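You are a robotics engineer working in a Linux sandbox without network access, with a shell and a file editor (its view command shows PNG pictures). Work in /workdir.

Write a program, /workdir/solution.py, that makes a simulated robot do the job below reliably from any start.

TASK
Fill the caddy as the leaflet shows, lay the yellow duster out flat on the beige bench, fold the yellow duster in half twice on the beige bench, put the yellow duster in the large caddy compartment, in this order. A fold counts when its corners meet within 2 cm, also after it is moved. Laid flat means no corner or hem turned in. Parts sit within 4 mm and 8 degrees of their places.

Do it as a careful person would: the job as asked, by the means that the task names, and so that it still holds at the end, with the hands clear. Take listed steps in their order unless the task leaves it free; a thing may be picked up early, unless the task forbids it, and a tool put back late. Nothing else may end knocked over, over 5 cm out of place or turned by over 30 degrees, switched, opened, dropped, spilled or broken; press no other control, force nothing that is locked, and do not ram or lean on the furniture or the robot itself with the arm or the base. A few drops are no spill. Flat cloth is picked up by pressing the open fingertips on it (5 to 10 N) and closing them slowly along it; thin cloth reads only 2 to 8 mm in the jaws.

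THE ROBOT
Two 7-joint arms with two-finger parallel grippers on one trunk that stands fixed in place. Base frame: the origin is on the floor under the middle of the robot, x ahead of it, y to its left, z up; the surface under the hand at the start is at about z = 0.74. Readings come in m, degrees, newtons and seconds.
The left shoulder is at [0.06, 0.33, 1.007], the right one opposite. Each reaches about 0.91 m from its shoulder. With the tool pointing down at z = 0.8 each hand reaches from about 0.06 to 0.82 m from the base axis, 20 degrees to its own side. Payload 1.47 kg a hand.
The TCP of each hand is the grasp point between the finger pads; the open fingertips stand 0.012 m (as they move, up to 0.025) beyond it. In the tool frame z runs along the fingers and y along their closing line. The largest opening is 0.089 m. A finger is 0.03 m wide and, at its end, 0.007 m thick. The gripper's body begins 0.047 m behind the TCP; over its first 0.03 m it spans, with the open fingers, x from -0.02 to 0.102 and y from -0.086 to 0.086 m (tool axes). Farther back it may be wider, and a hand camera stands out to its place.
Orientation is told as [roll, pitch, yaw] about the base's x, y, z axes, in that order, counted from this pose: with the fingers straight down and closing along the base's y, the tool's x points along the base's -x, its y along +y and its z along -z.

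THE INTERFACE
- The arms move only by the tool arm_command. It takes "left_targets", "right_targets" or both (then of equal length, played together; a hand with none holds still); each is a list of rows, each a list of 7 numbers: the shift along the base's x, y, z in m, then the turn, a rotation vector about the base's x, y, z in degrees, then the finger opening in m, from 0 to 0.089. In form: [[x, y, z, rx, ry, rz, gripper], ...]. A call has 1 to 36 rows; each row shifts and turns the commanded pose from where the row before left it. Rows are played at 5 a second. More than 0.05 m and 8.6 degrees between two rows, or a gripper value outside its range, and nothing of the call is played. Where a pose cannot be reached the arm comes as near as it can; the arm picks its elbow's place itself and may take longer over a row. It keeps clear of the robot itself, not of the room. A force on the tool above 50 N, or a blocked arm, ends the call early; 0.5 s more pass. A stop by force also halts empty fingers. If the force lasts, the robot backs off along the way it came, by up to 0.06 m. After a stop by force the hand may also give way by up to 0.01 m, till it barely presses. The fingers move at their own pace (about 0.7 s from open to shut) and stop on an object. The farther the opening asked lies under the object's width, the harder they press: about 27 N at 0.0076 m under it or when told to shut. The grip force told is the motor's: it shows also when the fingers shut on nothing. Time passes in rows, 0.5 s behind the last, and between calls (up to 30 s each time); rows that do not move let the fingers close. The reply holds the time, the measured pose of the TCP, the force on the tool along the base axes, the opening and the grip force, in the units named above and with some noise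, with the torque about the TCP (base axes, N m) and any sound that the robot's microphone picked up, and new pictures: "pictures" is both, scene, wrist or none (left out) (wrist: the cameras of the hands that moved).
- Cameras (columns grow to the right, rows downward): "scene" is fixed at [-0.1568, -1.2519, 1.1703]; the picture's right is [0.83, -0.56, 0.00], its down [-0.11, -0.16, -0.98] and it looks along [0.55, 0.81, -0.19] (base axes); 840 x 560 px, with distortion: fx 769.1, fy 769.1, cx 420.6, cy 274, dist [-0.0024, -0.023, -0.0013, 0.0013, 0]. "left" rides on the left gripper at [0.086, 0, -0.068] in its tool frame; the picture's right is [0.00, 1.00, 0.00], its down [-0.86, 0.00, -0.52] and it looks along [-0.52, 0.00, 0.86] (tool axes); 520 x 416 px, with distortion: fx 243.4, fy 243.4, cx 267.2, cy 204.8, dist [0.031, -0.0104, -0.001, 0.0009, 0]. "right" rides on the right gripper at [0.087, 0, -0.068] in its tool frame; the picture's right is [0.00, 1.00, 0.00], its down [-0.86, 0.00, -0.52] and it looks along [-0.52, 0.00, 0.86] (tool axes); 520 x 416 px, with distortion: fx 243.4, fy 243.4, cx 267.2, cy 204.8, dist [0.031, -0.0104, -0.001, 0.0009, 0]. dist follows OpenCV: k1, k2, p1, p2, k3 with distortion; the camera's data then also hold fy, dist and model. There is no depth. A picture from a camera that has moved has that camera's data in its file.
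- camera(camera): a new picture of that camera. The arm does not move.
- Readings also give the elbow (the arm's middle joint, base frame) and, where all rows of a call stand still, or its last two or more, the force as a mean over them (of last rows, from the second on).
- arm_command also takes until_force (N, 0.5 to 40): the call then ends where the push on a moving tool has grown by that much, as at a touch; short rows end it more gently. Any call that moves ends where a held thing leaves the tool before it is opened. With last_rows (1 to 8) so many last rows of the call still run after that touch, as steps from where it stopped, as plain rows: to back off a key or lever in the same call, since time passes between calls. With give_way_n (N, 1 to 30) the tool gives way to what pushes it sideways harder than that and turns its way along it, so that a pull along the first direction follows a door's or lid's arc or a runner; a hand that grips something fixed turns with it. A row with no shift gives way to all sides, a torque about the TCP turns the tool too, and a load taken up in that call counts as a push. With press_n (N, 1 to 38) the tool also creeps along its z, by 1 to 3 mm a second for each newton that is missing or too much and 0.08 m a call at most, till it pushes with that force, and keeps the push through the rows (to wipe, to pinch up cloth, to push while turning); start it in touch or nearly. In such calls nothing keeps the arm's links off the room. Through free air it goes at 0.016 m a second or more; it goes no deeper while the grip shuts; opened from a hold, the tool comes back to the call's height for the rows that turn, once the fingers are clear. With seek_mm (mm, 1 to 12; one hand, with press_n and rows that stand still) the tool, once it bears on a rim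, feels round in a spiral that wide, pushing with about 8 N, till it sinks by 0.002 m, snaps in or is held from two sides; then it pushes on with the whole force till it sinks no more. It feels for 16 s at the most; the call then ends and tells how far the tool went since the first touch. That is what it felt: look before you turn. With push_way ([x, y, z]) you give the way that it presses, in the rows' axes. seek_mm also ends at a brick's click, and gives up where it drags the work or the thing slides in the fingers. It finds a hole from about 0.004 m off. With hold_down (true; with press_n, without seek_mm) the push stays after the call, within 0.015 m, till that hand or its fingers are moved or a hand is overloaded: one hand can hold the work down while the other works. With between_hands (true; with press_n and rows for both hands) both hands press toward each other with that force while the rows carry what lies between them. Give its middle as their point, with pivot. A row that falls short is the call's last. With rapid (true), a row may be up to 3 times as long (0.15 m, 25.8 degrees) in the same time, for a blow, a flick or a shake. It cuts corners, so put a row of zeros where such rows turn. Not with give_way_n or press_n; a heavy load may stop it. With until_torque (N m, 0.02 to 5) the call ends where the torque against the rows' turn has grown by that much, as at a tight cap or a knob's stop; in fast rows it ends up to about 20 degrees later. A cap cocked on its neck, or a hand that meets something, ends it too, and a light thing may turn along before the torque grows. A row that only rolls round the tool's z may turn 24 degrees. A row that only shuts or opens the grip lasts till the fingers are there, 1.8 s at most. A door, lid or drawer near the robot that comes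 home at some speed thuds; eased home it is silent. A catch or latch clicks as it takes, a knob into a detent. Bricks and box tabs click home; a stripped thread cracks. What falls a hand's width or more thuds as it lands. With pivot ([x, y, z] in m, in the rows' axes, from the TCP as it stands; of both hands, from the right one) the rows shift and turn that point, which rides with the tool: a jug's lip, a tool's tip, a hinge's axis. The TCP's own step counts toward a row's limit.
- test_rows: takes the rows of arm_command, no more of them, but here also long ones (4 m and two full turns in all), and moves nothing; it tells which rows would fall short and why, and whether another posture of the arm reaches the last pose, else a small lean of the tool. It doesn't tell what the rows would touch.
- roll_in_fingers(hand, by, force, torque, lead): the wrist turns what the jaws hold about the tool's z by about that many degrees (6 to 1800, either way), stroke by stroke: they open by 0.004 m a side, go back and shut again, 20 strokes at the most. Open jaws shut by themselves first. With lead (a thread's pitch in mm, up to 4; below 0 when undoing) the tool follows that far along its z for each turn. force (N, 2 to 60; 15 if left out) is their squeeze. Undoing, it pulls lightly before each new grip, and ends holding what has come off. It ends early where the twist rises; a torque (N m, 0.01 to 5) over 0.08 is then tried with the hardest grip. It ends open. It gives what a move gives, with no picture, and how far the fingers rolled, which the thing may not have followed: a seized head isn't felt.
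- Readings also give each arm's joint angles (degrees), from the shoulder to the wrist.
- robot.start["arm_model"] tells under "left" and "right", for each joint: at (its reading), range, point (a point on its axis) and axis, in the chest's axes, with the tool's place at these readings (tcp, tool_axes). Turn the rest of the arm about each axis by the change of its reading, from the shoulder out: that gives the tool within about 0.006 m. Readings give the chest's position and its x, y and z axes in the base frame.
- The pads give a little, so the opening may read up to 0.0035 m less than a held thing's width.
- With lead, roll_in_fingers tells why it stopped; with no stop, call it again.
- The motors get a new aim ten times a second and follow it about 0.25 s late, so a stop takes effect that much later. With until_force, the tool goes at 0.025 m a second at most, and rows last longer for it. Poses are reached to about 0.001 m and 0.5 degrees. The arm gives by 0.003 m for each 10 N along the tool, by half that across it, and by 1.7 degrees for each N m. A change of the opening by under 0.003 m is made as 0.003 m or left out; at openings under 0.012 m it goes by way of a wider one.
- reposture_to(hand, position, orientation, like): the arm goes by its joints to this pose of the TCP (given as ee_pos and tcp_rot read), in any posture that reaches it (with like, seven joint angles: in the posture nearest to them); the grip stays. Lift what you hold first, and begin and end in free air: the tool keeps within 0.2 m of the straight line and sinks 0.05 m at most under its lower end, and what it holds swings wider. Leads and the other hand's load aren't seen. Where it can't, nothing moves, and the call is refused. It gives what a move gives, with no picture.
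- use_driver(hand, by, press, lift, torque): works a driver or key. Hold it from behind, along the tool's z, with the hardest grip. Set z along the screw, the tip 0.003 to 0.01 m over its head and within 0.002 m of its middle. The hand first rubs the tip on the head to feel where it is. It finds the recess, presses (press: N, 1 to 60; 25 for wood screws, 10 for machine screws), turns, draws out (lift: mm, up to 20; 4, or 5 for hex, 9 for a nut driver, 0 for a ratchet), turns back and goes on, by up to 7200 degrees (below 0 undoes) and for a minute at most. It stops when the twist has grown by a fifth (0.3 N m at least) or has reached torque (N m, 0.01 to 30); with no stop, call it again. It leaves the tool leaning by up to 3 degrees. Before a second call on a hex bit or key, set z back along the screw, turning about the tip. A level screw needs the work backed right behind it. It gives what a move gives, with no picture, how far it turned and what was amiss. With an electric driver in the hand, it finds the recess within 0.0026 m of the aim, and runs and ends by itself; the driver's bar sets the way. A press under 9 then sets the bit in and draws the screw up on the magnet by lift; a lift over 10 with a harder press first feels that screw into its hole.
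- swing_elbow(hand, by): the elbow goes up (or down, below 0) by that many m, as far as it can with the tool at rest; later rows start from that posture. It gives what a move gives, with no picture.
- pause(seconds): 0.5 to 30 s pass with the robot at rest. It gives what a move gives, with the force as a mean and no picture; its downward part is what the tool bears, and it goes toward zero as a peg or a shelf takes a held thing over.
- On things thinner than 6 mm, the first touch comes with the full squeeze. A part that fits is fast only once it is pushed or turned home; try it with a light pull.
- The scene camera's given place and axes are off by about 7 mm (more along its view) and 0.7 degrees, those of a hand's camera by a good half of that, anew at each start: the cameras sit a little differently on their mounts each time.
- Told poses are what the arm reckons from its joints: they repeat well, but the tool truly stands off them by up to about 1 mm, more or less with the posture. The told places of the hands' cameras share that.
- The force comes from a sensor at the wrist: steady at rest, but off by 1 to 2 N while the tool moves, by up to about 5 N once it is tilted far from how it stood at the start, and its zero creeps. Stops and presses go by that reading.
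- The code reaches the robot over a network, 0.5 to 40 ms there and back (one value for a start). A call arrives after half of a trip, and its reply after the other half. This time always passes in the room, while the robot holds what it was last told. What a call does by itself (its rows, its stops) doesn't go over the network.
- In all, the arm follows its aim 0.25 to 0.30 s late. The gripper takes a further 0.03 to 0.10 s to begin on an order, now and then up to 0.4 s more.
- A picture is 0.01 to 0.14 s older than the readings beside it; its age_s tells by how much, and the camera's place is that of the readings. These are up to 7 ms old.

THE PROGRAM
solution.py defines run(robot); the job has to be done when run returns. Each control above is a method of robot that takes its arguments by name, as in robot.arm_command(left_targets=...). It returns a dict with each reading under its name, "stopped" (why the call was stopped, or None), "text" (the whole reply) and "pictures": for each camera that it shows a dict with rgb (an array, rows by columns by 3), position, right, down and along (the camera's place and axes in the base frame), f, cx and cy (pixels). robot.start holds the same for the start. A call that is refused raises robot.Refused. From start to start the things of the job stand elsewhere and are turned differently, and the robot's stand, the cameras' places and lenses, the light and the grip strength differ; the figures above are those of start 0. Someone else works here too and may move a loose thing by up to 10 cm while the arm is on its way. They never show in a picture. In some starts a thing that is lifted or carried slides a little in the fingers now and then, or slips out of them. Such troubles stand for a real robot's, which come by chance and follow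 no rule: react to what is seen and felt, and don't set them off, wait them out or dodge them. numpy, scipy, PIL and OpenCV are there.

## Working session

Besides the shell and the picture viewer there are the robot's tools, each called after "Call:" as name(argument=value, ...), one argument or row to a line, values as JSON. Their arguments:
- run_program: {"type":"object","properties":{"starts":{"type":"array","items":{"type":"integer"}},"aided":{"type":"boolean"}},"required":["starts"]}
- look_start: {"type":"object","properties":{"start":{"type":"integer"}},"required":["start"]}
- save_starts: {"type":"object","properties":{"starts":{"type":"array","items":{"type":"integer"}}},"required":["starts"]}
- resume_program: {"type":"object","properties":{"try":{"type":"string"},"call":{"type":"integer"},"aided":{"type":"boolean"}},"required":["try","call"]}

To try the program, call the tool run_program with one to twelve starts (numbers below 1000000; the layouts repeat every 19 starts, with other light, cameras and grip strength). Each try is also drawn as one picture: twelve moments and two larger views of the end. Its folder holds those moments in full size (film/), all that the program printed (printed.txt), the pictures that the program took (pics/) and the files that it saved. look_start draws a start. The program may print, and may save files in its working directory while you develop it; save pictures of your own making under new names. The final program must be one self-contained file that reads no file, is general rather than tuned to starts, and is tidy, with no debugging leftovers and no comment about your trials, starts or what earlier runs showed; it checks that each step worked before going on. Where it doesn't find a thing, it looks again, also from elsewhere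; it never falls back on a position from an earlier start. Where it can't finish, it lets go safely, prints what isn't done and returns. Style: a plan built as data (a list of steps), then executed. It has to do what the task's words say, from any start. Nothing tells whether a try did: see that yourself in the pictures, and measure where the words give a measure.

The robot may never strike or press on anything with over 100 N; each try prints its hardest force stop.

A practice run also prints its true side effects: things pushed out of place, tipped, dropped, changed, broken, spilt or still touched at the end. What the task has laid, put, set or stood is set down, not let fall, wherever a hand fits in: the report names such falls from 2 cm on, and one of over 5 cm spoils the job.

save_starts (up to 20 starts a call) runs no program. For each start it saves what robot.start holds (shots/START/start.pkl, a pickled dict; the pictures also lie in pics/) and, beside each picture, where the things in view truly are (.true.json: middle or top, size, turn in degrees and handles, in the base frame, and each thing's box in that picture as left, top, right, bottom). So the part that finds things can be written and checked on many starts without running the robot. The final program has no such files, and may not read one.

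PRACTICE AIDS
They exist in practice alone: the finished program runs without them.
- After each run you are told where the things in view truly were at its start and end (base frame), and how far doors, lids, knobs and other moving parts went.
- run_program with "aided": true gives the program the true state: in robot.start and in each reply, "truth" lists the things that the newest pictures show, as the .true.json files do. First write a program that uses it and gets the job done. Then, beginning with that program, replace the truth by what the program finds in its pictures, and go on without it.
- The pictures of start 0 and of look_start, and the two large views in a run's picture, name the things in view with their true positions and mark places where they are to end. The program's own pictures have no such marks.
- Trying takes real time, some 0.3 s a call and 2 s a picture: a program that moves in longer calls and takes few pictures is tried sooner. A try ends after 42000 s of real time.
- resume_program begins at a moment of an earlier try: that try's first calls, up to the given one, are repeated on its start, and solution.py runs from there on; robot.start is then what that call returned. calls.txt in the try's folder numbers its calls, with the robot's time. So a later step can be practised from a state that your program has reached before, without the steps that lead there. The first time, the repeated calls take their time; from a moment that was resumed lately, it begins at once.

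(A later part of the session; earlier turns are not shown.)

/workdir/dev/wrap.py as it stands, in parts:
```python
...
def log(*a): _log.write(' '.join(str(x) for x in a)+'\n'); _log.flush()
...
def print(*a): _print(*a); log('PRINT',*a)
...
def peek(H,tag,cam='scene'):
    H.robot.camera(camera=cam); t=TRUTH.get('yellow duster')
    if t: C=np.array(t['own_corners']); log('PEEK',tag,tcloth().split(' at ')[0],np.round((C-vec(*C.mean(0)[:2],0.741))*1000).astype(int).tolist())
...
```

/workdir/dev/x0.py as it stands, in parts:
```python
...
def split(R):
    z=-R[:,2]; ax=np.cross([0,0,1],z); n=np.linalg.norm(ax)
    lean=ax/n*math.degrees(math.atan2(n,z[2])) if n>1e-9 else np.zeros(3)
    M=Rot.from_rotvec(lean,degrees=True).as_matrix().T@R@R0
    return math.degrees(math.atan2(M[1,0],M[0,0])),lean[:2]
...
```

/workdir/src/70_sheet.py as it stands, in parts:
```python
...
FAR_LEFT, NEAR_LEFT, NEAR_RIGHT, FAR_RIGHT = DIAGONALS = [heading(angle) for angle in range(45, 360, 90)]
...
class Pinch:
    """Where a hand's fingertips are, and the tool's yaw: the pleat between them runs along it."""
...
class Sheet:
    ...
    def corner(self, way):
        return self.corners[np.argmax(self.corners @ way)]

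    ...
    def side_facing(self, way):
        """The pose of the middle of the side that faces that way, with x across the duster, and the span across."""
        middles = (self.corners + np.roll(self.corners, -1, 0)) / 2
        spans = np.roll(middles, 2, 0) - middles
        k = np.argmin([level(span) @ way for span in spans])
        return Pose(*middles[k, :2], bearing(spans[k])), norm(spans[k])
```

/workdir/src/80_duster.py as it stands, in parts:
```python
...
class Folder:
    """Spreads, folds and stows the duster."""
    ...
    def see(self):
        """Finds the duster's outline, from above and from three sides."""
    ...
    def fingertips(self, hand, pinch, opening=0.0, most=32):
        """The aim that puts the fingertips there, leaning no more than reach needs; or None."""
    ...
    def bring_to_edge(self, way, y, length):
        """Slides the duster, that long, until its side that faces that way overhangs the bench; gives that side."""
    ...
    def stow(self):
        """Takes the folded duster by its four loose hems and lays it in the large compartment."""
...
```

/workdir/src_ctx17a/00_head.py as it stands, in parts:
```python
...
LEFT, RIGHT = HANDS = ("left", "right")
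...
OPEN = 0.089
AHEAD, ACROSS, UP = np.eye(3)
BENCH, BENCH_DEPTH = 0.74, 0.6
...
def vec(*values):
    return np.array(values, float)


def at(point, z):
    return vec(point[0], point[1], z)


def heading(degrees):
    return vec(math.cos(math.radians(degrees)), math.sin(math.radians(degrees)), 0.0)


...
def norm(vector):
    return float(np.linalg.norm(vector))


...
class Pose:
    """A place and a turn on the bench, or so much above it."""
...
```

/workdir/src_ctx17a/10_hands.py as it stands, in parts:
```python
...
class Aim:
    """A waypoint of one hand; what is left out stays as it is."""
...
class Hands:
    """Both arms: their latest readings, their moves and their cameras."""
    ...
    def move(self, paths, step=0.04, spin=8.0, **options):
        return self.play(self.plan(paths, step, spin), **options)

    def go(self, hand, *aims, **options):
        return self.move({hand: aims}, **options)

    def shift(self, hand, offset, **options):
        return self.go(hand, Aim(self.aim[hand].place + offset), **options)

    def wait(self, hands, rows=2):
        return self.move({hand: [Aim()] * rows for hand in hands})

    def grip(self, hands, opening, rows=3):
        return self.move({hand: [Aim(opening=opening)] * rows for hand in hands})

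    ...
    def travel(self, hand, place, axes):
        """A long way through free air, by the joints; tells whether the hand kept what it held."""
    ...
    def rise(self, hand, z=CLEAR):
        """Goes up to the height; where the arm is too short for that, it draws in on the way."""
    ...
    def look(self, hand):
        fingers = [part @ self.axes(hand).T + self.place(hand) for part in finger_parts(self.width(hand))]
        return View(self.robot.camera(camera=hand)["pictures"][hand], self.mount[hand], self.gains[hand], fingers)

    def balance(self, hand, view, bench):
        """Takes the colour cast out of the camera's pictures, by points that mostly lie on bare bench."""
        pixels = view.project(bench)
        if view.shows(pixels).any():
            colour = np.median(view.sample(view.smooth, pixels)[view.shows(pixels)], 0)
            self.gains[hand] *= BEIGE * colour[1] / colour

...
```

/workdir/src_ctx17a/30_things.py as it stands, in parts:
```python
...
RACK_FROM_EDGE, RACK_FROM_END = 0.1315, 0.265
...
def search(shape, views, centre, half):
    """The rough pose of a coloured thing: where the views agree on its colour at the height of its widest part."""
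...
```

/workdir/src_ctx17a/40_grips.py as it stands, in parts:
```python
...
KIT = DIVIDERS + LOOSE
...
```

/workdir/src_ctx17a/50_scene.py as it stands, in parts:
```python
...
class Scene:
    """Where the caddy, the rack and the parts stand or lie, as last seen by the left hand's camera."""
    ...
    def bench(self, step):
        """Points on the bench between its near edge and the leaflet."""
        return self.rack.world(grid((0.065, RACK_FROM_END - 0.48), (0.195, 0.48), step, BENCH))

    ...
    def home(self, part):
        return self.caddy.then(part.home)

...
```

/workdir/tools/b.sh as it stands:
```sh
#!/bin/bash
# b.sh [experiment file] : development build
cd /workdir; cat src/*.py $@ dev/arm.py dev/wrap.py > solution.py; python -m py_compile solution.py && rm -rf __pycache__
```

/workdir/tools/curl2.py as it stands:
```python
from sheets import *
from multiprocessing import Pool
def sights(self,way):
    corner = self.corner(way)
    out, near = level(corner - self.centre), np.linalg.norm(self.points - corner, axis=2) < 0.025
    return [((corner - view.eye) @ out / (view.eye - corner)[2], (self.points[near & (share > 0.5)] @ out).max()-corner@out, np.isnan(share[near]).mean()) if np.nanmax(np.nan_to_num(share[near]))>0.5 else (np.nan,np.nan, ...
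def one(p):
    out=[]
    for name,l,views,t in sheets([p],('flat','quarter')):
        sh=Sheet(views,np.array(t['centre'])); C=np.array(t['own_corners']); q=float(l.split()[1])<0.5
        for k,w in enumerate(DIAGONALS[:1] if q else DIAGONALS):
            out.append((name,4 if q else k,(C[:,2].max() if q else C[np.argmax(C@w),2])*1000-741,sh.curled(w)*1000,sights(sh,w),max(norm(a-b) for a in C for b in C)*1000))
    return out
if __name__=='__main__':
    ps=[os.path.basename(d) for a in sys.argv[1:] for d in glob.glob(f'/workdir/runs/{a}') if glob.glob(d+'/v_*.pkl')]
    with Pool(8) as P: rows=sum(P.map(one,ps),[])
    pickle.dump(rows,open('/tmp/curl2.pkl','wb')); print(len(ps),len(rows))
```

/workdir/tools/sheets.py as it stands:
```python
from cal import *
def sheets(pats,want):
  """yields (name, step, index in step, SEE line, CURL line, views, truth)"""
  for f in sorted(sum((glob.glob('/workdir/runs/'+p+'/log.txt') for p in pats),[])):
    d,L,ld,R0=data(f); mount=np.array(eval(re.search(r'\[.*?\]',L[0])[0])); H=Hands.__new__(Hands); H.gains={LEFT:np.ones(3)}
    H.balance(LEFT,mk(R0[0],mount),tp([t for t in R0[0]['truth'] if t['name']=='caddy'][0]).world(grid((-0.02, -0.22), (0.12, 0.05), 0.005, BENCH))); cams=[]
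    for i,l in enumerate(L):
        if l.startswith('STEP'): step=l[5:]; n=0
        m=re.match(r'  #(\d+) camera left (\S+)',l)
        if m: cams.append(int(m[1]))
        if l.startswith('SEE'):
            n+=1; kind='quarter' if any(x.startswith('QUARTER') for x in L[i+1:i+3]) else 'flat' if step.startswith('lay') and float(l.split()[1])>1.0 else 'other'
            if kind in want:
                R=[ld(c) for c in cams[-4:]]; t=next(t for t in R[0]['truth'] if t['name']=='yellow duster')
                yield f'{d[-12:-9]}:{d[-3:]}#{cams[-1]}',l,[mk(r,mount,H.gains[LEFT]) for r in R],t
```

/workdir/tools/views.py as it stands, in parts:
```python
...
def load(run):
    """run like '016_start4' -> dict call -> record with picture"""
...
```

View /workdir/viz/m.png

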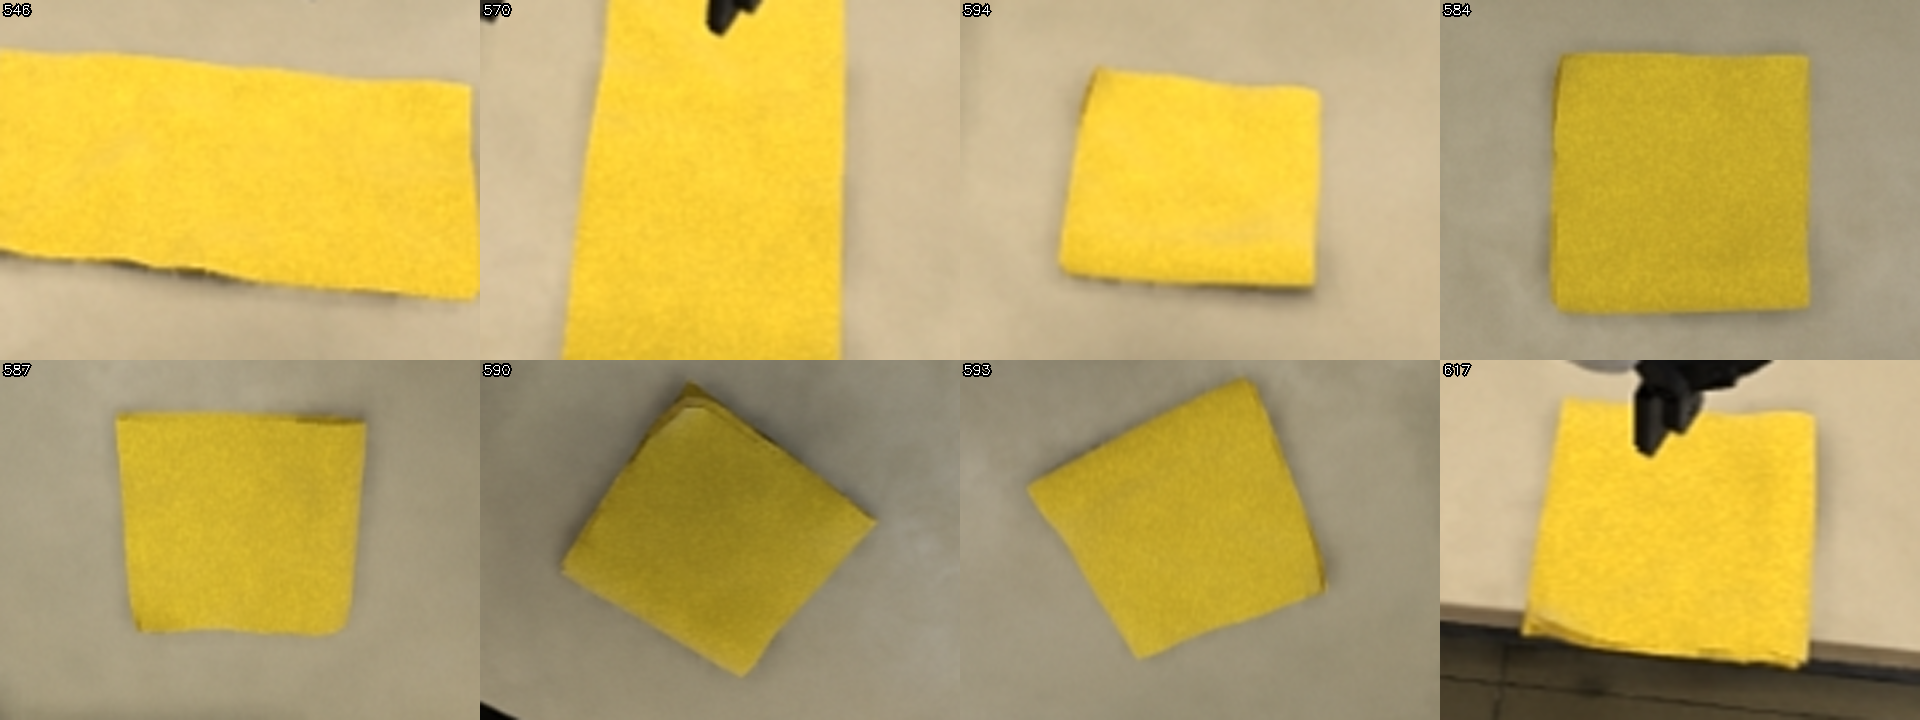

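```bash
cd /workdir && grep -l -i "def pat\|def smooth\|def iron\|def flatten\|def press_c\|def stroke" src_ctx*/*.py dev/*.py runs/*/solution.py 2>/dev/null | sed 's/_start.*//' | uniq | head; grep -h -i "def pat\|def smooth\|def iron\|def flatten\|def press_c\|def stroke" src_ctx*/*.py dev/*.py runs/*/solution.py | sort | uniq -c; for f in e f g r s; do echo "--- $f"; head -30 dev/$f.py | cut -c1-200; done; sed -n '588,597p' runs/093_start541/calls.txt | cut -c1-120; grep -m2 "MOUNT\|EDGE" runs/093_start541/log.txt | cut -c1-200
```

```text
src_ctx7/80_duster.py
dev/x0.py
runs/003
runs/004
runs/005
runs/006
runs/007
runs/008
runs/009
runs/010
      1         def iron():
     12     def iron(self, corner, stroke):
     14     def path(s,paths,step=0.04,turn=8.0,**kw):
      6 def smooth_try(H,F,k,kind):
--- e
def run(robot):
    H=Hands(robot); S=Scene(H); F=Folder(H,S)
    H.park(RIGHT)
    S.survey(); log('MOUNT',H.mount[LEFT].tolist())
    S.where={p:q for p,q in S.where.items() if q.y>S.caddy.y-0.2}
    log('SPOT',F.work_spot())
    print(execute(make_plan(S,Packer(H,S),F)[7:],1))
--- f
def tsheet():
    return np.array(TRUTH['yellow duster']['own_corners'])
def tscene(robot,caddy,rack):
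    H=Hands(robot); S=Scene(H); F=Folder(H,S); S.caddy=caddy; S.rack=rack; H.wall=rack.y+0.28
    return H,S,F
--- g

VARIANTS=[('crease',135,0.016),('left',45,0.016),('left',45,0.03),('far',-45,-0.016),('far',-45,-0.03)]
def tgaps():
    C=np.array(TRUTH['yellow duster']['own_corners']); return round(max(norm(a-b) for a in C for b in C)*1000)
def trial(H,S,F,v):
    global OFF_MIDDLE
    name,ang,off=v
    C=np.array(TRUTH['yellow duster']['own_corners']); d=bearing(C.mean(0)-F.sheet.centre); g0=tgaps()
    OFF_MIDDLE=Pose(0,off,0)
    try:
        held, over, length = F.take_side(heading(d+ang), 0.0036)
        g1=tgaps(); w=H.width(LEFT)
        lift = [edgewise(held, over + x, height, tilt) for x, height, tilt in ((0.01, 0.05, 35), (0.05, 0.12, 20), (0.09, 0.3, 10))]
        real=S.caddy; spot=Pose(S.edge+0.27,held.y-off,0,-0.003)
        S.caddy=spot.then(Pose(0,-COMPARTMENT.y,0))
        try: aims=F.stowing(over,length)
        finally: S.caddy=real
        H.go(LEFT,*lift,step=0.025); H.travel(LEFT,aims[0].place,aims[0].axes); H.wait([LEFT],1); peek(H,'hang'); g2=tgaps(); w2=H.width(LEFT)
        H.go(LEFT, *aims[1:3], step=0.02); H.go(LEFT, *aims[3:], step=0.012); peek(H,'low'); g3=tgaps()
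        F.let_fall_flat(); F.centre=at(spot.centre,BENCH); F.see(); peek(H,'laid')
        log('TRIAL',name,off,'gaps',g0,g1,g2,g3,tgaps(),'w',w,w2,'tilt',round(norm(yaw_and_lean(aims[-1].axes)[1])),'stray',round(F.sheet.stray*1000,1),np.round(F.sheet.sides*1000),'ruf',round(F.sheet
    finally: OFF_MIDDLE=Pose(0,0.016,0)
def run(robot):
    H=Hands(robot); S=Scene(H); F=Folder(H,S); H.park(RIGHT); S.survey()
    rng=np.random.default_rng(int(abs(robot.start['left_ee_pos'][0])*1e5)); k=int(rng.integers(5))
    while robot.clock<1300:
        try:
            F.rounds=min(F.rounds,1); F.spread(); F.halve(); F.quarter(); log('FOLDED',tgaps())
            while tgaps()<17 and F.sheet.measures((0.135,0.165),(0.135,0.165),0.01) and robot.clock<1500:
                k+=1; trial(H,S,F,VARIANTS[[0,1,3,0,2,4][k%6]])
--- r
def run(robot):
    H,S,F=tscene(robot,Pose(0.711,0.426,-3),Pose(0.5615,0.41,0)); H.aim[LEFT].opening=0.0
    def w(t): log('W',t,H.width(LEFT),H.squeeze(LEFT),H.force(LEFT))
    w('start')
    for o in (0,0,0.004,0,0.008,0,0.014,0,0.02,0,0.03,0):
        H.grip([LEFT],o,3); w(o)
    peek(H,'gripped'); H.look(LEFT)
    over=0.025; held=Pose(S.edge-over,H.place(LEFT)[1],0)
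    for x, height, tilt in ((0.01, 0.05, 35), (0.05, 0.12, 20), (0.09, 0.3, 10)):
        H.go(LEFT,edgewise(held, over + x, height, tilt),step=0.025); peek(H,'lift'); H.look(LEFT); w('lift')
--- s

def run(robot):
    hands = Hands(robot)
    scene = Scene(hands)
    hands.park(RIGHT)
    scene.hunt=lambda part: print('HUNT',part.name)
    execute(make_plan(scene, Packer(hands, scene), Folder(hands, scene))[:1])
    for p,q in scene.where.items(): log('WHERE',p.name,terr(p,q))
588 998.4 s reposture_to
589 999.1 s arm_command
590 999.1 s camera
591 1004.3 s reposture_to
592 1005.0 s arm_command
593 1005.0 s camera
594 1005.5 s camera
595 1008.7 s reposture_to
596 1009.7 s arm_command
597 1009.7 s camera
MOUNT [0.002794364275994245, 0.0023824595095986324, 0.002508171706190964, 0.15215374049339012, 0.1428539958700968, -0.336058869854636] (561.9,345.7,0.91) (410.9,359.2,0.00)
```

```bash
cd /workdir && grep -n -A22 "def iron" src_ctx7/80_duster.py | cut -c1-200; grep -n "iron" src_ctx7/80_duster.py | cut -c1-200; grep -l "def iron(self" runs/*/solution.py | tr '\n' ' '; for f in $(grep -l "def iron(self" runs/*/solution.py); do d=$(dirname $f); grep -v '^  #' $d/log.txt | grep -B1 -A1 "IRON" | cut -c1-200 | head -8; done | head -50
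```

```text
218:    def iron(self, corner, stroke):
219-        """Presses a curled corner flat; with `stroke`, the shut fingers first sweep out over it."""
220-        hands, out = self.hands, level(corner - self.sheet.centre)
221-        way = [(-0.07, 0.17), (-0.07, 0.02), (-0.07, 0.0035), (0.01, 0.0035), (0.01, 0.025)] if stroke else [(-0.016, 0.17)]
222-        way += [(-0.016, 0.025), (-0.016, 0.01)]
223-        for most, hand, twist in product((0, 12, 24), HANDS, (0, 180, 90, 270)):
224-            paths = self.aims([{hand: Pinch(at(corner + out * far, BENCH + height), bearing(out) + twist)}
225-                               for far, height in way[1:]], 0.0, most)
226-            high = self.fingertips(hand, Pinch(at(corner + out * way[0][0], BENCH + way[0][1]), bearing(out) + twist))
227-            if paths and high:
228-                log('IRON',hand,most,twist,tnear(corner))
229-                if self.hover(hand, high):
230-                    hands.go(hand, replace(paths[hand][0], opening=0.0), step=0.02)
231-                    hands.go(hand, *paths[hand][1:], step=0.01)
232-                    hands.move({hand: [Aim()] * 8}, press_n=6)
233-                    hands.shift(hand, UP * 0.06)
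234-                return
235-
236-    def lies_flat(self, leeway):
237-        sheet = self.sheet
238-        return (sheet.measures((0.297, 0.32), (0.297, 0.32), 0.007 + 0.001 * leeway)
239-                and sheet.curls.max() < 0.006 + 0.002 * leeway)
240-
218:    def iron(self, corner, stroke):
248:                    self.iron(corner, True)
383:            self.iron(corner, False)
runs/052_start0/solution.py runs/052_start1/solution.py runs/052_start13/solution.py runs/052_start17/solution.py runs/052_start5/solution.py runs/052_start8/solution.py runs/053_start17/solution.py runs/054_start17/solution.py runs/055_start17/solution.py runs/056_start17/solution.py runs/057_start17/solution.py SEE 1.028 True 0.0036 [306. 307. 301. 299.] [2. 2. 2. 3.] [4. 4. 4. 4.] open 0.99 top 0.749 gaps [305, 307, 297, 298, 429, 424] at [ 0.577 -0.158] z [0, 1, 0, 8]
IRON left 0 0 c3:3
SEE 1.037 True 0.0031 [304. 306. 306. 303.] [1. 2. 2. 3.] [3. 3. 3. 3.] open 0.99 top 0.746 gaps [305, 305, 301, 304, 431, 428] at [ 0.553 -0.134] z [0, 1, 0, 5]
--
PEEK quartered open 0.27 top 0.765 gaps [132, 134, 4, 5, 6, 130] [[25, 21, 0], [-68, -72, 5], [23, 26, 3], [21, 23, 1]]
IRON left 0 0 c2:1
IRON right 0 0 c1:111
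PEEK pressed open 0.27 top 0.764 gaps [132, 134, 4, 4, 5, 130] [[24, 22, 0], [-68, -72, 5], [23, 26, 3], [21, 23, 2]]
PEEK quartered open 0.26 top 0.766 gaps [106, 109, 19, 6, 14, 103] [[10, 24, 0], [-39, -69, 11], [23, 20, 3], [4, 24, 2]]
IRON left 0 180 c1:80
IRON left 0 0 c2:4
PEEK pressed open 0.27 top 0.766 gaps [105, 109, 19, 6, 14, 103] [[10, 23, 0], [-39, -68, 11], [23, 20, 3], [4, 24, 2]]
SEE 1.02 True 0.0057 [299. 302. 304. 304.] [2. 5. 9. 1.] [5. 6. 7. 4.] open 1.0 top 0.757 gaps [303, 296, 293, 302, 426, 418] at [ 0.54  -0.004] z [0, 0, 9, 16]
IRON right 0 0 c2:5
IRON left 0 0 c3:5
SEE 1.031 True 0.0049 [300. 305. 308. 302.] [1. 5. 7. 2.] [3. 5. 3. 3.] open 1.0 top 0.75 gaps [301, 298, 301, 306, 428, 425] at [0.573 0.018] z [0, 0, 8, 9]
--
PEEK quartered open 0.26 top 0.768 gaps [38, 30, 22, 41, 35, 31] [[-1, -25, 0], [-2, 2, 27], [12, 7, 1], [-8, 15, 0]]
IRON left 0 0 c2:7
IRON left 0 180 c0:109
SEE 1.039 True 0.0036 [305. 304. 306. 304.] [2. 3. 2. 1.] [3. 1. 3. 5.] open 0.99 top 0.749 gaps [304, 306, 302, 307, 434, 428] at [ 0.509 -0.164] z [0, 6, 0, 0]
IRON right 0 0 c1:1
SEE 1.044 True 0.0043 [306. 307. 305. 304.] [2. 2. 2. 1.] [3. 1. 4. 5.] open 1.0 top 0.747 gaps [307, 307, 301, 306, 434, 429] at [ 0.516 -0.17 ] z [0, 2, 0, 0]
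--
PEEK quartered open 0.27 top 0.764 gaps [130, 131, 8, 5, 4, 128] [[21, 26, 0], [-60, -76, 4], [24, 24, 2], [16, 27, 1]]
IRON left 0 0 c0:2
IRON left 0 180 c1:97
PEEK pressed open 0.27 top 0.764 gaps [132, 132, 10, 6, 4, 129] [[21, 26, 0], [-61, -77, 4], [24, 24, 2], [15, 27, 1]]
PEEK quartered open 0.27 top 0.764 gaps [103, 105, 7, 7, 5, 104] [[14, 21, 0], [-36, -69, 6], [14, 23, 5], [8, 25, 1]]
IRON left 0 0 c2:2
IRON right 0 0 c1:82
PEEK pressed open 0.27 top 0.763 gaps [102, 103, 7, 7, 4, 102] [[14, 21, 0], [-36, -68, 5], [14, 22, 4], [8, 24, 1]]
SEE 1.028 True 0.0066 [301. 300. 307. 304.] [6. 2. 2. 1.] [8. 3. 3. 2.] open 1.0 top 0.761 gaps [306, 299, 301, 299, 431, 420] at [ 0.63  -0.019] z [0, 0, 0, 20]
IRON left 0 0 c3:12
SEE 1.03 True 0.0044 [301. 299. 308. 306.] [5. 3. 3. 3.] [6. 4. 4. 2.] open 1.0 top 0.757 gaps [305, 299, 301, 304, 430, 425] at [ 0.58  -0.068] z [0, 0, 0, 16]
--
PEEK quartered open 0.27 top 0.77 gaps [3, 2, 118, 118, 3, 120] [[19, 22, 0], [20, 24, 2], [18, 22, 3], [-58, -68, 4]]
IRON left 0 0 c2:0
IRON right 0 0 c3:100
PEEK pressed open 0.27 top 0.77 gaps [3, 2, 118, 118, 3, 120] [[20, 22, 0], [20, 24, 2], [19, 22, 3], [-58, -68, 4]]
PEEK quartered open 0.27 top 0.76 gaps [11, 9, 6, 5, 3, 9] [[2, -1, 0], [-2, 0, 10], [3, 0, 3], [-3, 0, 1]]
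IRON left 0 0 c2:0
PEEK pressed open 0.27 top 0.76 gaps [10, 8, 5, 5, 3, 8] [[2, -1, 0], [-3, 0, 9], [2, 0, 3], [-3, 0, 1]]
```

```bash
cd /workdir && python - <<'EOF'
import re,glob,numpy as np
rows=[]
for f in sorted(glob.glob('runs/0[89]*/log.txt')+glob.glob('runs/07[2-9]*/log.txt')):
    L=[l for l in open(f).read().split('\n') if not l.startswith('  #')]
    e=None
    for i,l in enumerate(L):
        if l.startswith('PEEK edge open 0.5'):
            C=np.array(eval(l[l.index('[['):])); e=sorted(C[C[:,0]<0][:,2].tolist()); cu=next((x for x in L[i-3:i] if x.startswith('CURL')),'')[5:].split(']')[0]
        if l.startswith('PEEK quartered') and e:
            C=np.array(eval(l[l.index('[['):])); g=max(eval(re.search(r'gaps (\[.*?\])',l)[1])); gh=max(np.linalg.norm((a-b)[:2]) for a in C for b in C)
            nx=next((x for x in L[i:] if x.startswith(('PEEK stowed','STEP lay'))),'')
            s=max(eval(re.search(r'gaps (\[.*?\])',nx)[1])) if 'gaps' in nx else None
            rows.append((int(C[:,2].max()),g,round(gh),s,e,sorted(C[:,2].tolist()),cu,f[5:17])); e=None
rows.sort(key=lambda r:-r[0]); print(len(rows))
for r in rows[:30]: print(*r)
print(sorted([r[3] for r in rows if r[3]],reverse=True))
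EOF
timeout 500 python tools/curl2.py '093_*' '091_*' '090_*' '089_*' '087_*'; python - <<'EOF'
import pickle,numpy as np
rows=pickle.load(open('/tmp/curl2.pkl','rb'))
np.set_printoptions(precision=2,suppress=True,linewidth=220)
for r in sorted([r for r in rows if r[1]==4],key=lambda r:-r[2])[:22]:
    s=np.array(r[4]); print(r[0],round(r[2]),'gap',round(r[5]),'est',round(r[3]),s[:,0],np.round(s[:,1]*1000))
EOF
```

```text
85
20 22 12 23 [-7, -5] [0, 1, 18, 20] [0, -9, 9, 1 093_start541
19 22 12 14 [0, 1] [0, 1, 2, 19] [0, 1, -2, 0 091_start542
18 100 98 None [-6, 9] [0, 1, 1, 18]  082_start304
17 17 7 None [-3, 2] [0, 2, 6, 17]  082_start300
17 19 11 18 [-6, 4] [0, 1, 2, 17] [-1, 0, 0, 3 091_start549
16 18 9 None [-7, 2] [0, 1, 2, 16]  085_start404
15 16 12 None [-2, 1] [0, 1, 2, 15]  085_start417
13 18 13 None [-1, 0] [0, 2, 7, 13]  082_start302
13 15 7 None [0, 1] [0, 1, 11, 13]  082_start307
13 39 37 None [-10, 0] [0, 2, 3, 13] [3, 0, 0, 14 091_start549
12 19 14 None [0, 2] [0, 1, 4, 12]  082_start305
12 15 10 16 [-1, 1] [0, 2, 6, 12] [0, -2, 4, 3 090_start526
12 75 75 None [-1, 0] [0, 0, 6, 12] [0, 0, 0, 9 091_start549
12 15 8 17 [-4, 4] [0, 2, 7, 12] [-1, 2, 14, 5 093_start554
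11 12 8 13 [-7, -3] [0, 2, 6, 11] [0, 141, 237, 0 087_start432
10 11 8 12 [-1, 1] [0, 1, 9, 10]  084_start401
10 11 7 19 [-1, 1] [0, 2, 6, 10] [1, -2, -1, 1 089_start517
10 13 9 14 [0, 2] [0, 2, 3, 10] [0, 0, 7, 1 091_start543
9 9 6 None [-1, 2] [0, 2, 7, 9]  082_start308
9 16 14 None [-2, 5] [0, 1, 2, 9]  082_start308
9 11 7 10 [0, 6] [0, 5, 7, 9]  084_start401
9 14 11 18 [-1, 1] [0, 2, 2, 9]  084_start402
9 13 10 14 [0, 1] [0, 1, 2, 9] [0, 87, 129, 0 087_start434
9 10 7 10 [-3, 2] [0, 2, 3, 9] [6, 2, -5, 4 089_start512
9 10 8 11 [-5, 6] [0, 2, 3, 9] [2, -3, -5, 0 089_start513
9 12 10 12 [0, 2] [0, 2, 3, 9] [0, -1, -2, 4 090_start524
9 12 8 14 [-1, 0] [0, 2, 8, 9] [0, -1, -1, 0 093_start553
8 13 10 None [-2, 6] [0, 1, 3, 8]  082_start301
8 10 8 10 [-2, 6] [0, 2, 3, 8]  084_start407
8 13 10 13 [-1, 1] [0, 1, 3, 8]  084_start409
[41, 23, 19, 18, 18, 17, 16, 14, 14, 14, 14, 14, 14, 14, 14, 13, 13, 12, 12, 12, 12, 12, 12, 12, 11, 11, 11, 11, 11, 11, 10, 10, 10, 10, 10, 10, 10, 10, 10, 10, 9, 9, 9, 9, 9, 8, 8, 8, 8, 8, 7, 7, 7, 7, 7, 7, 7, 6]
52 334
093:541#593 20 gap 22 est 5 [ 0.37  0.6  -0.2   0.43] [-1.  2. -3. -1.]
091:542#384 19 gap 22 est 1 [0.35 0.37 0.14 0.58] [-1. -1. -1. -1.]
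091:549#1442 17 gap 19 est 3 [ 0.36  0.59 -0.21  0.47] [-2. -2. -5. -2.]
091:549#957 13 gap 39 est 4 [ 0.36  0.61 -0.19  0.48] [-3. -3. -5. -3.]
093:554#538 12 gap 15 est 4 [ 0.35  0.59 -0.22  0.57] [ 0.  2. -2.  0.]
091:549#1121 12 gap 75 est 1 [ 0.4   0.62 -0.2   0.46] [-1. -2. -2. -2.]
090:526#694 12 gap 15 est 5 [ 0.35  0.61 -0.22  0.58] [ 0.  1. -3.  0.]
087:432#558 11 gap 12 est 5 [ 0.36  0.63 -0.19  0.39] [ 1.  4. -2.  0.]
091:543#412 10 gap 13 est 2 [ 0.36  0.7  -0.21  0.59] [ 0.  0. -2. -0.]
089:517#596 10 gap 11 est 6 [ 0.36  0.72 -0.2   0.59] [-1.  2. -4.  1.]
093:553#405 9 gap 12 est 5 [ 0.36  0.48 -0.03  0.57] [ 1.  1. -1.  1.]
090:524#575 9 gap 12 est 4 [ 0.36  0.71 -0.2   0.58] [ 1.  1. -2.  1.]
089:513#408 9 gap 10 est 3 [0.36 0.37 0.01 0.43] [-1. -1. -3. -2.]
089:512#415 9 gap 10 est 4 [ 0.37  0.54 -0.02  0.56] [ 1. -1. -1.  1.]
087:434#563 9 gap 13 est 0 [ 0.35  0.6  -0.22  0.45] [-2. -3. -3. -2.]
093:549#493 8 gap 10 est 5 [ 0.34  0.62 -0.21  0.43] [ 1.  2. -3. -1.]
087:342#359 8 gap 11 est 4 [ 0.33  0.36 -0.17  0.41] [-1. -1. -3. -1.]
087:418#406 8 gap 12 est 5 [ 0.35  0.36 -0.17  0.41] [ 1.  1. -2. -0.]
093:548#400 7 gap 13 est 3 [ 0.36  0.63 -0.21  0.44] [-2. -1. -3. -2.]
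091:551#386 7 gap 8 est 3 [ 0.35  0.36 -0.15  0.43] [ 0.  0. -1.  0.]
089:510#497 7 gap 11 est 2 [ 0.37  0.6  -0.2   0.45] [-0.  0. -2. -0.]
089:515#566 7 gap 11 est 1 [ 0.37  0.49 -0.01  0.57] [-0. -0. -2. -1.]
```

```bash
cd /workdir && cat src/50_scene.py | sed -n 1,140p
```

```text
# ---------------------------------------------------------------- keeping track of the kit

class Scene:
    """Where the caddy, the rack and the parts stand or lie, as last seen by the left hand's camera."""

    def __init__(self, hands):
        self.hands = hands
        self.caddy = self.rack = None
        self.where, self.fallen = {}, {}
        self.cloth = np.zeros((0, 3))

    @property
    def edge(self):
        """The x of the bench's near edge."""
        return self.rack.x - RACK_FROM_EDGE

    def edge_gap(self, points):
        """How far the points lie within the bench's near edge and left end."""
        return np.minimum(points[:, 0] - self.edge, self.rack.y + RACK_FROM_END - points[:, 1])

    def bench(self, step):
        """Points on the bench between its near edge and the leaflet."""
        return self.rack.world(grid((0.065, RACK_FROM_END - 0.48), (0.195, 0.48), step, BENCH))

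    def in_caddy(self, points):
        return np.all(abs(self.caddy.local(points)[..., :2]) < CADDY_HALF, -1)

    def ground(self, point):
        """The point on the bench or on the caddy's floor under the given one."""
        return at(point, CADDY_FLOOR if self.in_caddy(point) else BENCH)

    def home(self, part):
        return self.caddy.then(part.home)

    def slot(self, part):
        """The pose of a divider in the rack."""
        return self.rack.then(RACK_PLACES[DIVIDERS.index(part)])

    def forget(self, part):
        self.where.pop(part, None)
        self.fallen.pop(part, None)

    def bodies(self, skip):
        return [pose.world(part.shape.body) for part, pose in {**self.where, **self.fallen}.items() if part is not skip]

    def obstacles(self, skip=None):
        return np.concatenate([self.rack.world(LEAFLET), self.rack.world(RACK_BODY), self.caddy.world(CADDY.body),
                               *self.bodies(skip)])

    def free_spots(self, obstacles):
        """The roomiest places on the bench and in the large compartment that are well within reach."""
        spots, chosen = self.bench(0.01).reshape(-1, 3), []
        room = np.minimum(cKDTree(obstacles[:, :2]).query(spots[:, :2])[0], self.edge_gap(spots) + 0.01)
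        reach = np.linalg.norm((spots - SHOULDER[LEFT])[:, :2], axis=1)
        merit = np.minimum(room, 0.09) - 0.2 * np.maximum(abs(reach - 0.45) - 0.1, 0) - 0.02 * reach
        merit[(room < 0.04) | self.in_caddy(spots) & (self.caddy.local(spots)[:, 1] < 0)] = -1
        while len(chosen) < 6 and merit.max() > -1:
            chosen.append(self.ground(spots[merit.argmax()]))
            merit[np.linalg.norm(spots - chosen[-1], axis=1) < 0.07] = -1
        return chosen

    def note_cloth(self, views):
        """Notes where the duster may be: all of the bench beside the caddy that looks yellow or is not seen."""
        points = self.bench(0.012).reshape(-1, 3)
        yellow, count = level_map(views, lambda view: yellowness(view, points), points)
        points = points[((yellow > 0.45) | (count == 0)) & (self.rack.local(points)[:, 1] < -0.17)]
        self.cloth = np.concatenate([points + UP * height for height in (0.005, 0.02, 0.035)])

    def uncovered(self, views, spot=None, skip=None):
        """The views without the loose parts that stand nearer to the camera than the spot."""
        return [view.without([pose.world(part.shape.body) for part, pose in {**self.where, **self.fallen}.items()
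                              if part in LOOSE and part is not skip and
                              (spot is None or norm((pose.centre - view.eye)[:2]) < norm((spot - view.eye)[:2]))])
                for view in views]

    def find_caddy(self, views):
        """Finds the caddy where it was, or else by its colour; what stands in it goes along."""
        views = self.uncovered(views)
        pose, support = fit_outline(CADDY, views, self.caddy, 5) if self.caddy else (None, 0)
        rough = support < 0.9 and search(CADDY, views, (0.6, 0.35), (0.3, 0.45))
        if rough:
            fits = [fit_outline(CADDY, views, rough.then(Pose(0, y, 0)), 14) for y in np.linspace(-0.08, 0.08, 9)]
            pose, support = max((pose, support), *fits, key=lambda fit: fit[1] + 0.05 * (fit[0] is pose))
        log('caddy',len(views),round(support,2))  #DEV
        if support < (0.7 if self.caddy else 0.4):
            return False
        self.where.update({part: pose.then(self.caddy.sees(its_pose))
                           for part, its_pose in self.where.items() if self.in_caddy(its_pose.centre)})
        self.caddy = pose
        return True

    def calibrate(self, views):
        """Learns how the camera sits on the hand: from the caddy's rim, then from its foot as well."""
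        for shape, reach in ((CADDY, 14), (CADDY_AND_FOOT, 3)):
            self.caddy, _ = fit_outline(shape, views, self.caddy, reach, slack=(0.004, 0.4))
            log('calib',len(views),round(_,2))  #DEV

    def find_rack(self, views):
        self.rack = search_rack(views, (self.caddy.x - 0.16, self.caddy.y), (0.2, 0.3))
        if self.rack:
            self.hands.walls = vec(self.edge + BENCH_DEPTH, self.rack.y + RACK_FROM_END + 0.015)
            self.where.update((part, self.slot(part)) for part in DIVIDERS)
        return self.rack is not None

    def confirm(self, part, views, guesses, reach):
        """Notes the part's refined pose if it is seen standing at about one of the guesses."""
        fits = [fit_outline(part.shape, self.uncovered(views, pose.centre, part), pose, reach) for pose in guesses]
        pose, support = max(fits, key=lambda fit: fit[1])
        log('follow',part.name,len(views),round(support,2),pose,terr(part,pose))  #DEV
        if support > part.shape.least_support:
            self.where[part] = pose
        return support > part.shape.least_support

    def follow(self, part, views, reach=5):
        """Refines the part's pose if it is seen standing at about its last known place."""
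        return self.confirm(part, views, [self.where[part]], reach)

    def find(self, part, views):
        """Searches the bench for a loose part that stands."""
        if part is not PAD and PAD in self.where:
            views = [view.without([self.where[PAD].world(SPONGE.body)]) for view in views]
        pose = search(part.shape, views, (self.rack.x + 0.03, self.rack.y - 0.12), (0.2, 0.42))
        if pose is None:
            return False
        pose.lift = self.ground(pose.centre)[2] - BENCH
        pose, support = fit_outline(part.shape, views, pose, 5)
        if support > 0.4:
            self.where[part] = white_side_back(views, pose) if part is PAD else pose
        return support > 0.4

    def locate(self, part, views, region):
        """How the part lies in the region, whichever way up; or None."""
        others = [self.rack.world(LEAFLET), self.caddy.world(CADDY_LABEL), *self.bodies(part)]
        views = [view.without(others) for view in views]
        return Locator(part.shape, views, self.caddy, self.bench(0.015).reshape(-1, 3)).find(region)

    def study(self, part, near, views=()):
        """Looks closely at a part near a point, and notes how it stands or lies; tells whether it is there."""
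```

```bash
cd /workdir && cat > dev/p.py <<'EOF'

def setup(robot):
    H=Hands(robot); S=Scene(H); F=Folder(H,S); S.caddy=Pose(0.562,0.345,1); S.rack=Pose(0.4109,0.3592,0)
    H.walls=vec(S.edge + BENCH_DEPTH, S.rack.y + RACK_FROM_END + 0.015); S.where={p:S.home(p) for p in KIT}
    H.mount[LEFT][:]=[0.002794364275994245, 0.0023824595095986324, 0.002508171706190964, 0.15215374049339012, 0.1428539958700968, -0.336058869854636]
    H.balance(LEFT,H.look(LEFT),S.bench(0.02)); F.centre=vec(0.487,0,BENCH); F.see()
    return H,S,F
def run(robot):
    H,S,F=setup(robot)
    c=F.sheet.corner(FAR_LEFT); out=FAR_LEFT
    for d in (0.1,0.22):
        a=F.fingertips(LEFT,Pinch(at(c-out*d,BENCH+0.06),45),OPEN); H.rise(LEFT); H.travel(LEFT,a.place+UP*0.1,a.axes); H.go(LEFT,a); H.look(LEFT)
    for back,secs in ((0.012,1),(0.012,10),(0.035,5)):
        a=F.fingertips(LEFT,Pinch(at(c-out*back,BENCH+0.008),135)); H.rise(LEFT); H.travel(LEFT,a.place+UP*0.15,a.axes); H.grip([LEFT],0.0)
        H.go(LEFT,Aim(a.place+UP*0.03)); H.go(LEFT,a,step=0.01); H.move({LEFT:[Aim()]*8},press_n=6); H.wait([LEFT],5*secs); peek(H,'pressing')
        H.shift(LEFT,UP*0.08); peek(H,f'pressed {back} {secs}')
    _, length = F.sheet.side_facing(heading(90))
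    side=F.bring_to_edge(heading(90),0.02,length); peek(H,'edge')
    c=F.sheet.corner(NEAR_LEFT); out=NEAR_LEFT
    for depth in (0.004,0.009,0.015):
        a=F.fingertips(LEFT,Pinch(vec(S.edge-0.012,c[1]-0.012,BENCH-depth),90)); H.rise(LEFT); H.travel(LEFT,a.place+UP*0.15,a.axes); H.grip([LEFT],0.0)
        H.go(LEFT,Aim(a.place+UP*0.045)); H.go(LEFT,a,step=0.006,until_force=4); H.wait([LEFT],5); peek(H,'bending')
        H.shift(LEFT,UP*0.08); peek(H,f'bent {depth}')
    F.see(); F.stow()
EOF
tools/b.sh dev/p.py
```

```text
(no output)
```

Call:
resume_program(
  try="093_start541",
  call=592,
  aided=true,
)

```text
start 541: the program ran to its end; ended at 1245 s after 166 calls; force stops 0; side effects: none; picture: runs/094_start541/film.png
truly, at the start (base frame, m): caddy middle [0.562, 0.346, 0.765], turned -89.0 degrees; long divider middle [0.394, 0.36, 0.765], turned -90.0 degrees; short divider middle [0.429, 0.426, 0.765], turned -90.0 degrees; short divider middle [0.429, 0.294, 0.765], turned -90.0 degrees; glass spray bottle middle [0.318, 0.144, 0.816], turned 154.0 degrees; cream cleaner bottle middle [0.401, 0.561, 0.811], turned 145.0 degrees; pink sponge middle [0.344, 0.295, 0.77], turned -81.0 degrees; yellow duster middle [0.504, -0.068, 0.756], its own corners [[0.578, -0.021, 0.741], [0.619, -0.115, 0.741], [0.399, -0.081, 0.741], [0.487, 0.032, 0.741]], 36% lying open; beige bench top [0.58, -0.33, 0.74], turned -90.0 degrees; large caddy compartment top [0.561, 0.4, 0.743], turned -89.0 degrees; leaflet middle [0.784, 0.344, 0.873], turned -91.0 degrees
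truly, at the end (base frame, m): caddy middle [0.562, 0.345, 0.765], turned -89.0 degrees; long divider middle [0.563, 0.299, 0.766], turned -179.0 degrees; short divider middle [0.529, 0.243, 0.766], turned 91.0 degrees; short divider middle [0.597, 0.244, 0.766], turned -89.0 degrees; glass spray bottle middle [0.633, 0.246, 0.82], turned -90.0 degrees; cream cleaner bottle middle [0.564, 0.245, 0.815], turned -90.0 degrees; pink sponge middle [0.496, 0.244, 0.774], turned -89.0 degrees; yellow duster middle [0.565, 0.398, 0.75], its own corners [[0.51, 0.322, 0.757], [0.543, 0.374, 0.745], [0.49, 0.33, 0.745], [0.504, 0.323, 0.758]], 26% lying open; beige bench top [0.58, -0.33, 0.74], turned -90.0 degrees; large caddy compartment top [0.561, 0.399, 0.743], turned -89.0 degrees; leaflet middle [0.784, 0.344, 0.873], turned -91.0 degrees
```

```bash
cd /workdir && d=$(ls -d runs/* | tail -1); echo $d; grep -v '^  #' $d/log.txt | cut -c1-220 | head -50; grep "camera" $d/log.txt | head -12
```

```text
runs/094_start541
SEE 0.264 0.0047 [150. 153. 156. 155.] curl 9 blunt 6.8 ruf 0 open 0.27 top 0.761 gaps [21, 5, 18, 5, 22, 18] at [0.561 0.072] z [20, 0, 1, 18]
CURL [6, 2, 9, 3] ([1, 20, 20, 1], 0.27)
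PEEK pressing open 0.27 top 0.756 gaps [5, 5, 3, 8, 9, 5] [[-5, -1, 2], [-1, -1, -1], [4, 0, 0], [2, 2, 1]]
PEEK pressed 0.012 1 open 0.27 top 0.759 gaps [19, 5, 17, 5, 21, 17] [[-5, -2, 18], [1, 1, 0], [5, 2, 1], [0, -1, 17]]
PEEK pressing open 0.27 top 0.756 gaps [6, 5, 4, 8, 10, 5] [[-5, -1, 2], [-1, -2, -1], [4, -1, 0], [1, 3, 1]]
PEEK pressed 0.012 10 open 0.27 top 0.759 gaps [19, 5, 17, 5, 21, 17] [[-5, -3, 18], [1, 1, 0], [5, 2, 1], [0, -1, 17]]
PEEK pressing open 0.27 top 0.756 gaps [14, 5, 14, 5, 16, 14] [[-5, -1, 13], [0, 0, 0], [5, 1, 1], [0, -1, 14]]
PEEK pressed 0.035 5 open 0.27 top 0.76 gaps [20, 5, 17, 7, 22, 17] [[-6, -3, 19], [1, 0, 0], [6, 2, 1], [0, -1, 17]]
SIDE (486.7,77.9,-89.55) 0.1541 -0.2073
SLIDE (487.3,0.8,-89.55) (331.5,20.0,0.00) 90.44756100551325
SEE 0.267 0.0041 [154. 151. 154. 158.] curl 9 blunt 5.4 ruf 0 open 0.28 top 0.76 gaps [20, 4, 17, 7, 21, 17] at [0.262 0.096] z [19, 0, 1, 17]
CURL [1, 4, 5, 9] ([1, 1, 19, 19], 0.28)
SIDE (254.6,23.3,-0.66) 0.1542 0.0248
PEEK edge open 0.28 top 0.76 gaps [20, 4, 17, 7, 21, 17] [[2, -6, 19], [-1, 1, 0], [-2, 5, 1], [0, 0, 17]]
PEEK bending open 0.28 top 0.756 gaps [7, 5, 4, 8, 11, 5] [[-1, -6, 2], [2, 0, -1], [1, 5, 0], [-2, 2, 1]]
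PEEK bent 0.004 open 0.28 top 0.758 gaps [18, 5, 17, 5, 20, 17] [[1, -6, 17], [0, 1, 0], [-1, 5, 1], [1, -1, 17]]
PEEK bending open 0.28 top 0.756 gaps [7, 5, 4, 7, 10, 5] [[-1, -6, 2], [2, -1, -1], [1, 4, 0], [-2, 2, 1]]
PEEK bent 0.009 open 0.28 top 0.758 gaps [18, 5, 17, 5, 20, 17] [[1, -6, 17], [-1, 1, 0], [-2, 5, 1], [2, -1, 17]]
PEEK bending open 0.28 top 0.756 gaps [7, 5, 4, 7, 10, 5] [[-1, -6, 2], [2, -1, -1], [1, 4, 0], [-2, 2, 1]]
PEEK bent 0.015 open 0.28 top 0.758 gaps [18, 5, 17, 5, 19, 17] [[0, -6, 17], [0, 1, 0], [-1, 5, 1], [2, -1, 17]]
SEE 0.267 0.0048 [155. 150. 154. 158.] curl 9 blunt 6.1 ruf 0 open 0.28 top 0.757 gaps [17, 5, 16, 5, 19, 16] at [0.261 0.096] z [16, 0, 1, 16]
CURL [2, 6, 4, 9] ([1, 1, 16, 16], 0.28)
SIDE (333.4,99.1,-91.33) 0.1539 -0.054
SLIDE (331.6,22.1,-91.33) (331.4,20.0,0.00) 88.66974389227639
SEE 0.267 0.0044 [158. 153. 152. 154.] curl 10 blunt 5.6 ruf 0 open 0.27 top 0.757 gaps [17, 5, 16, 5, 19, 16] at [ 0.258 -0.05 ] z [16, 0, 1, 16]
CURL [8, -2, 10, 3] ([16, 1, 1, 16], 0.27)
SIDE (255.2,23.6,-2.01) 0.155 0.0242
PEEK edge open 0.27 top 0.757 gaps [17, 5, 16, 5, 19, 16] [[6, -1, 16], [-1, 0, 0], [-6, -1, 1], [1, 1, 16]]
TAKE 0.0044 21.5
caddy 1 1.0
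CADDY (561.6,344.2,0.92) (562.0,345.0,1.00) 0.0044
caddy 3 1.0
PEEK stowed open 0.26 top 0.766 gaps [63, 69, 20, 6, 25, 66] [[-2, -15, 16], [31, 37, 4], [-22, -7, 4], [-8, -14, 17]]
STOWED 0.255 0.0085 [152. 156. 148. 147.] ruf 0 [[-68.0, -75.0], [84.0, -73.0], [74.0, 83.0], [-74.0, 72.0]] open 0.26 top 0.766 gaps [63, 69, 20, 6, 25, 66] at [0.512 0.337] z [16, 4, 4, 17]
  #1 camera left setup
  #6 camera left look_from<see<setup
  #9 camera left look_from<see<setup
  #12 camera left look_from<see<setup
  #15 camera left look_from<see<setup
  #18 camera left 
  #22 camera left 
  #30 camera scene peek
  #32 camera scene peek
  #41 camera scene peek
  #43 camera scene peek
  #51 camera scene peek
```

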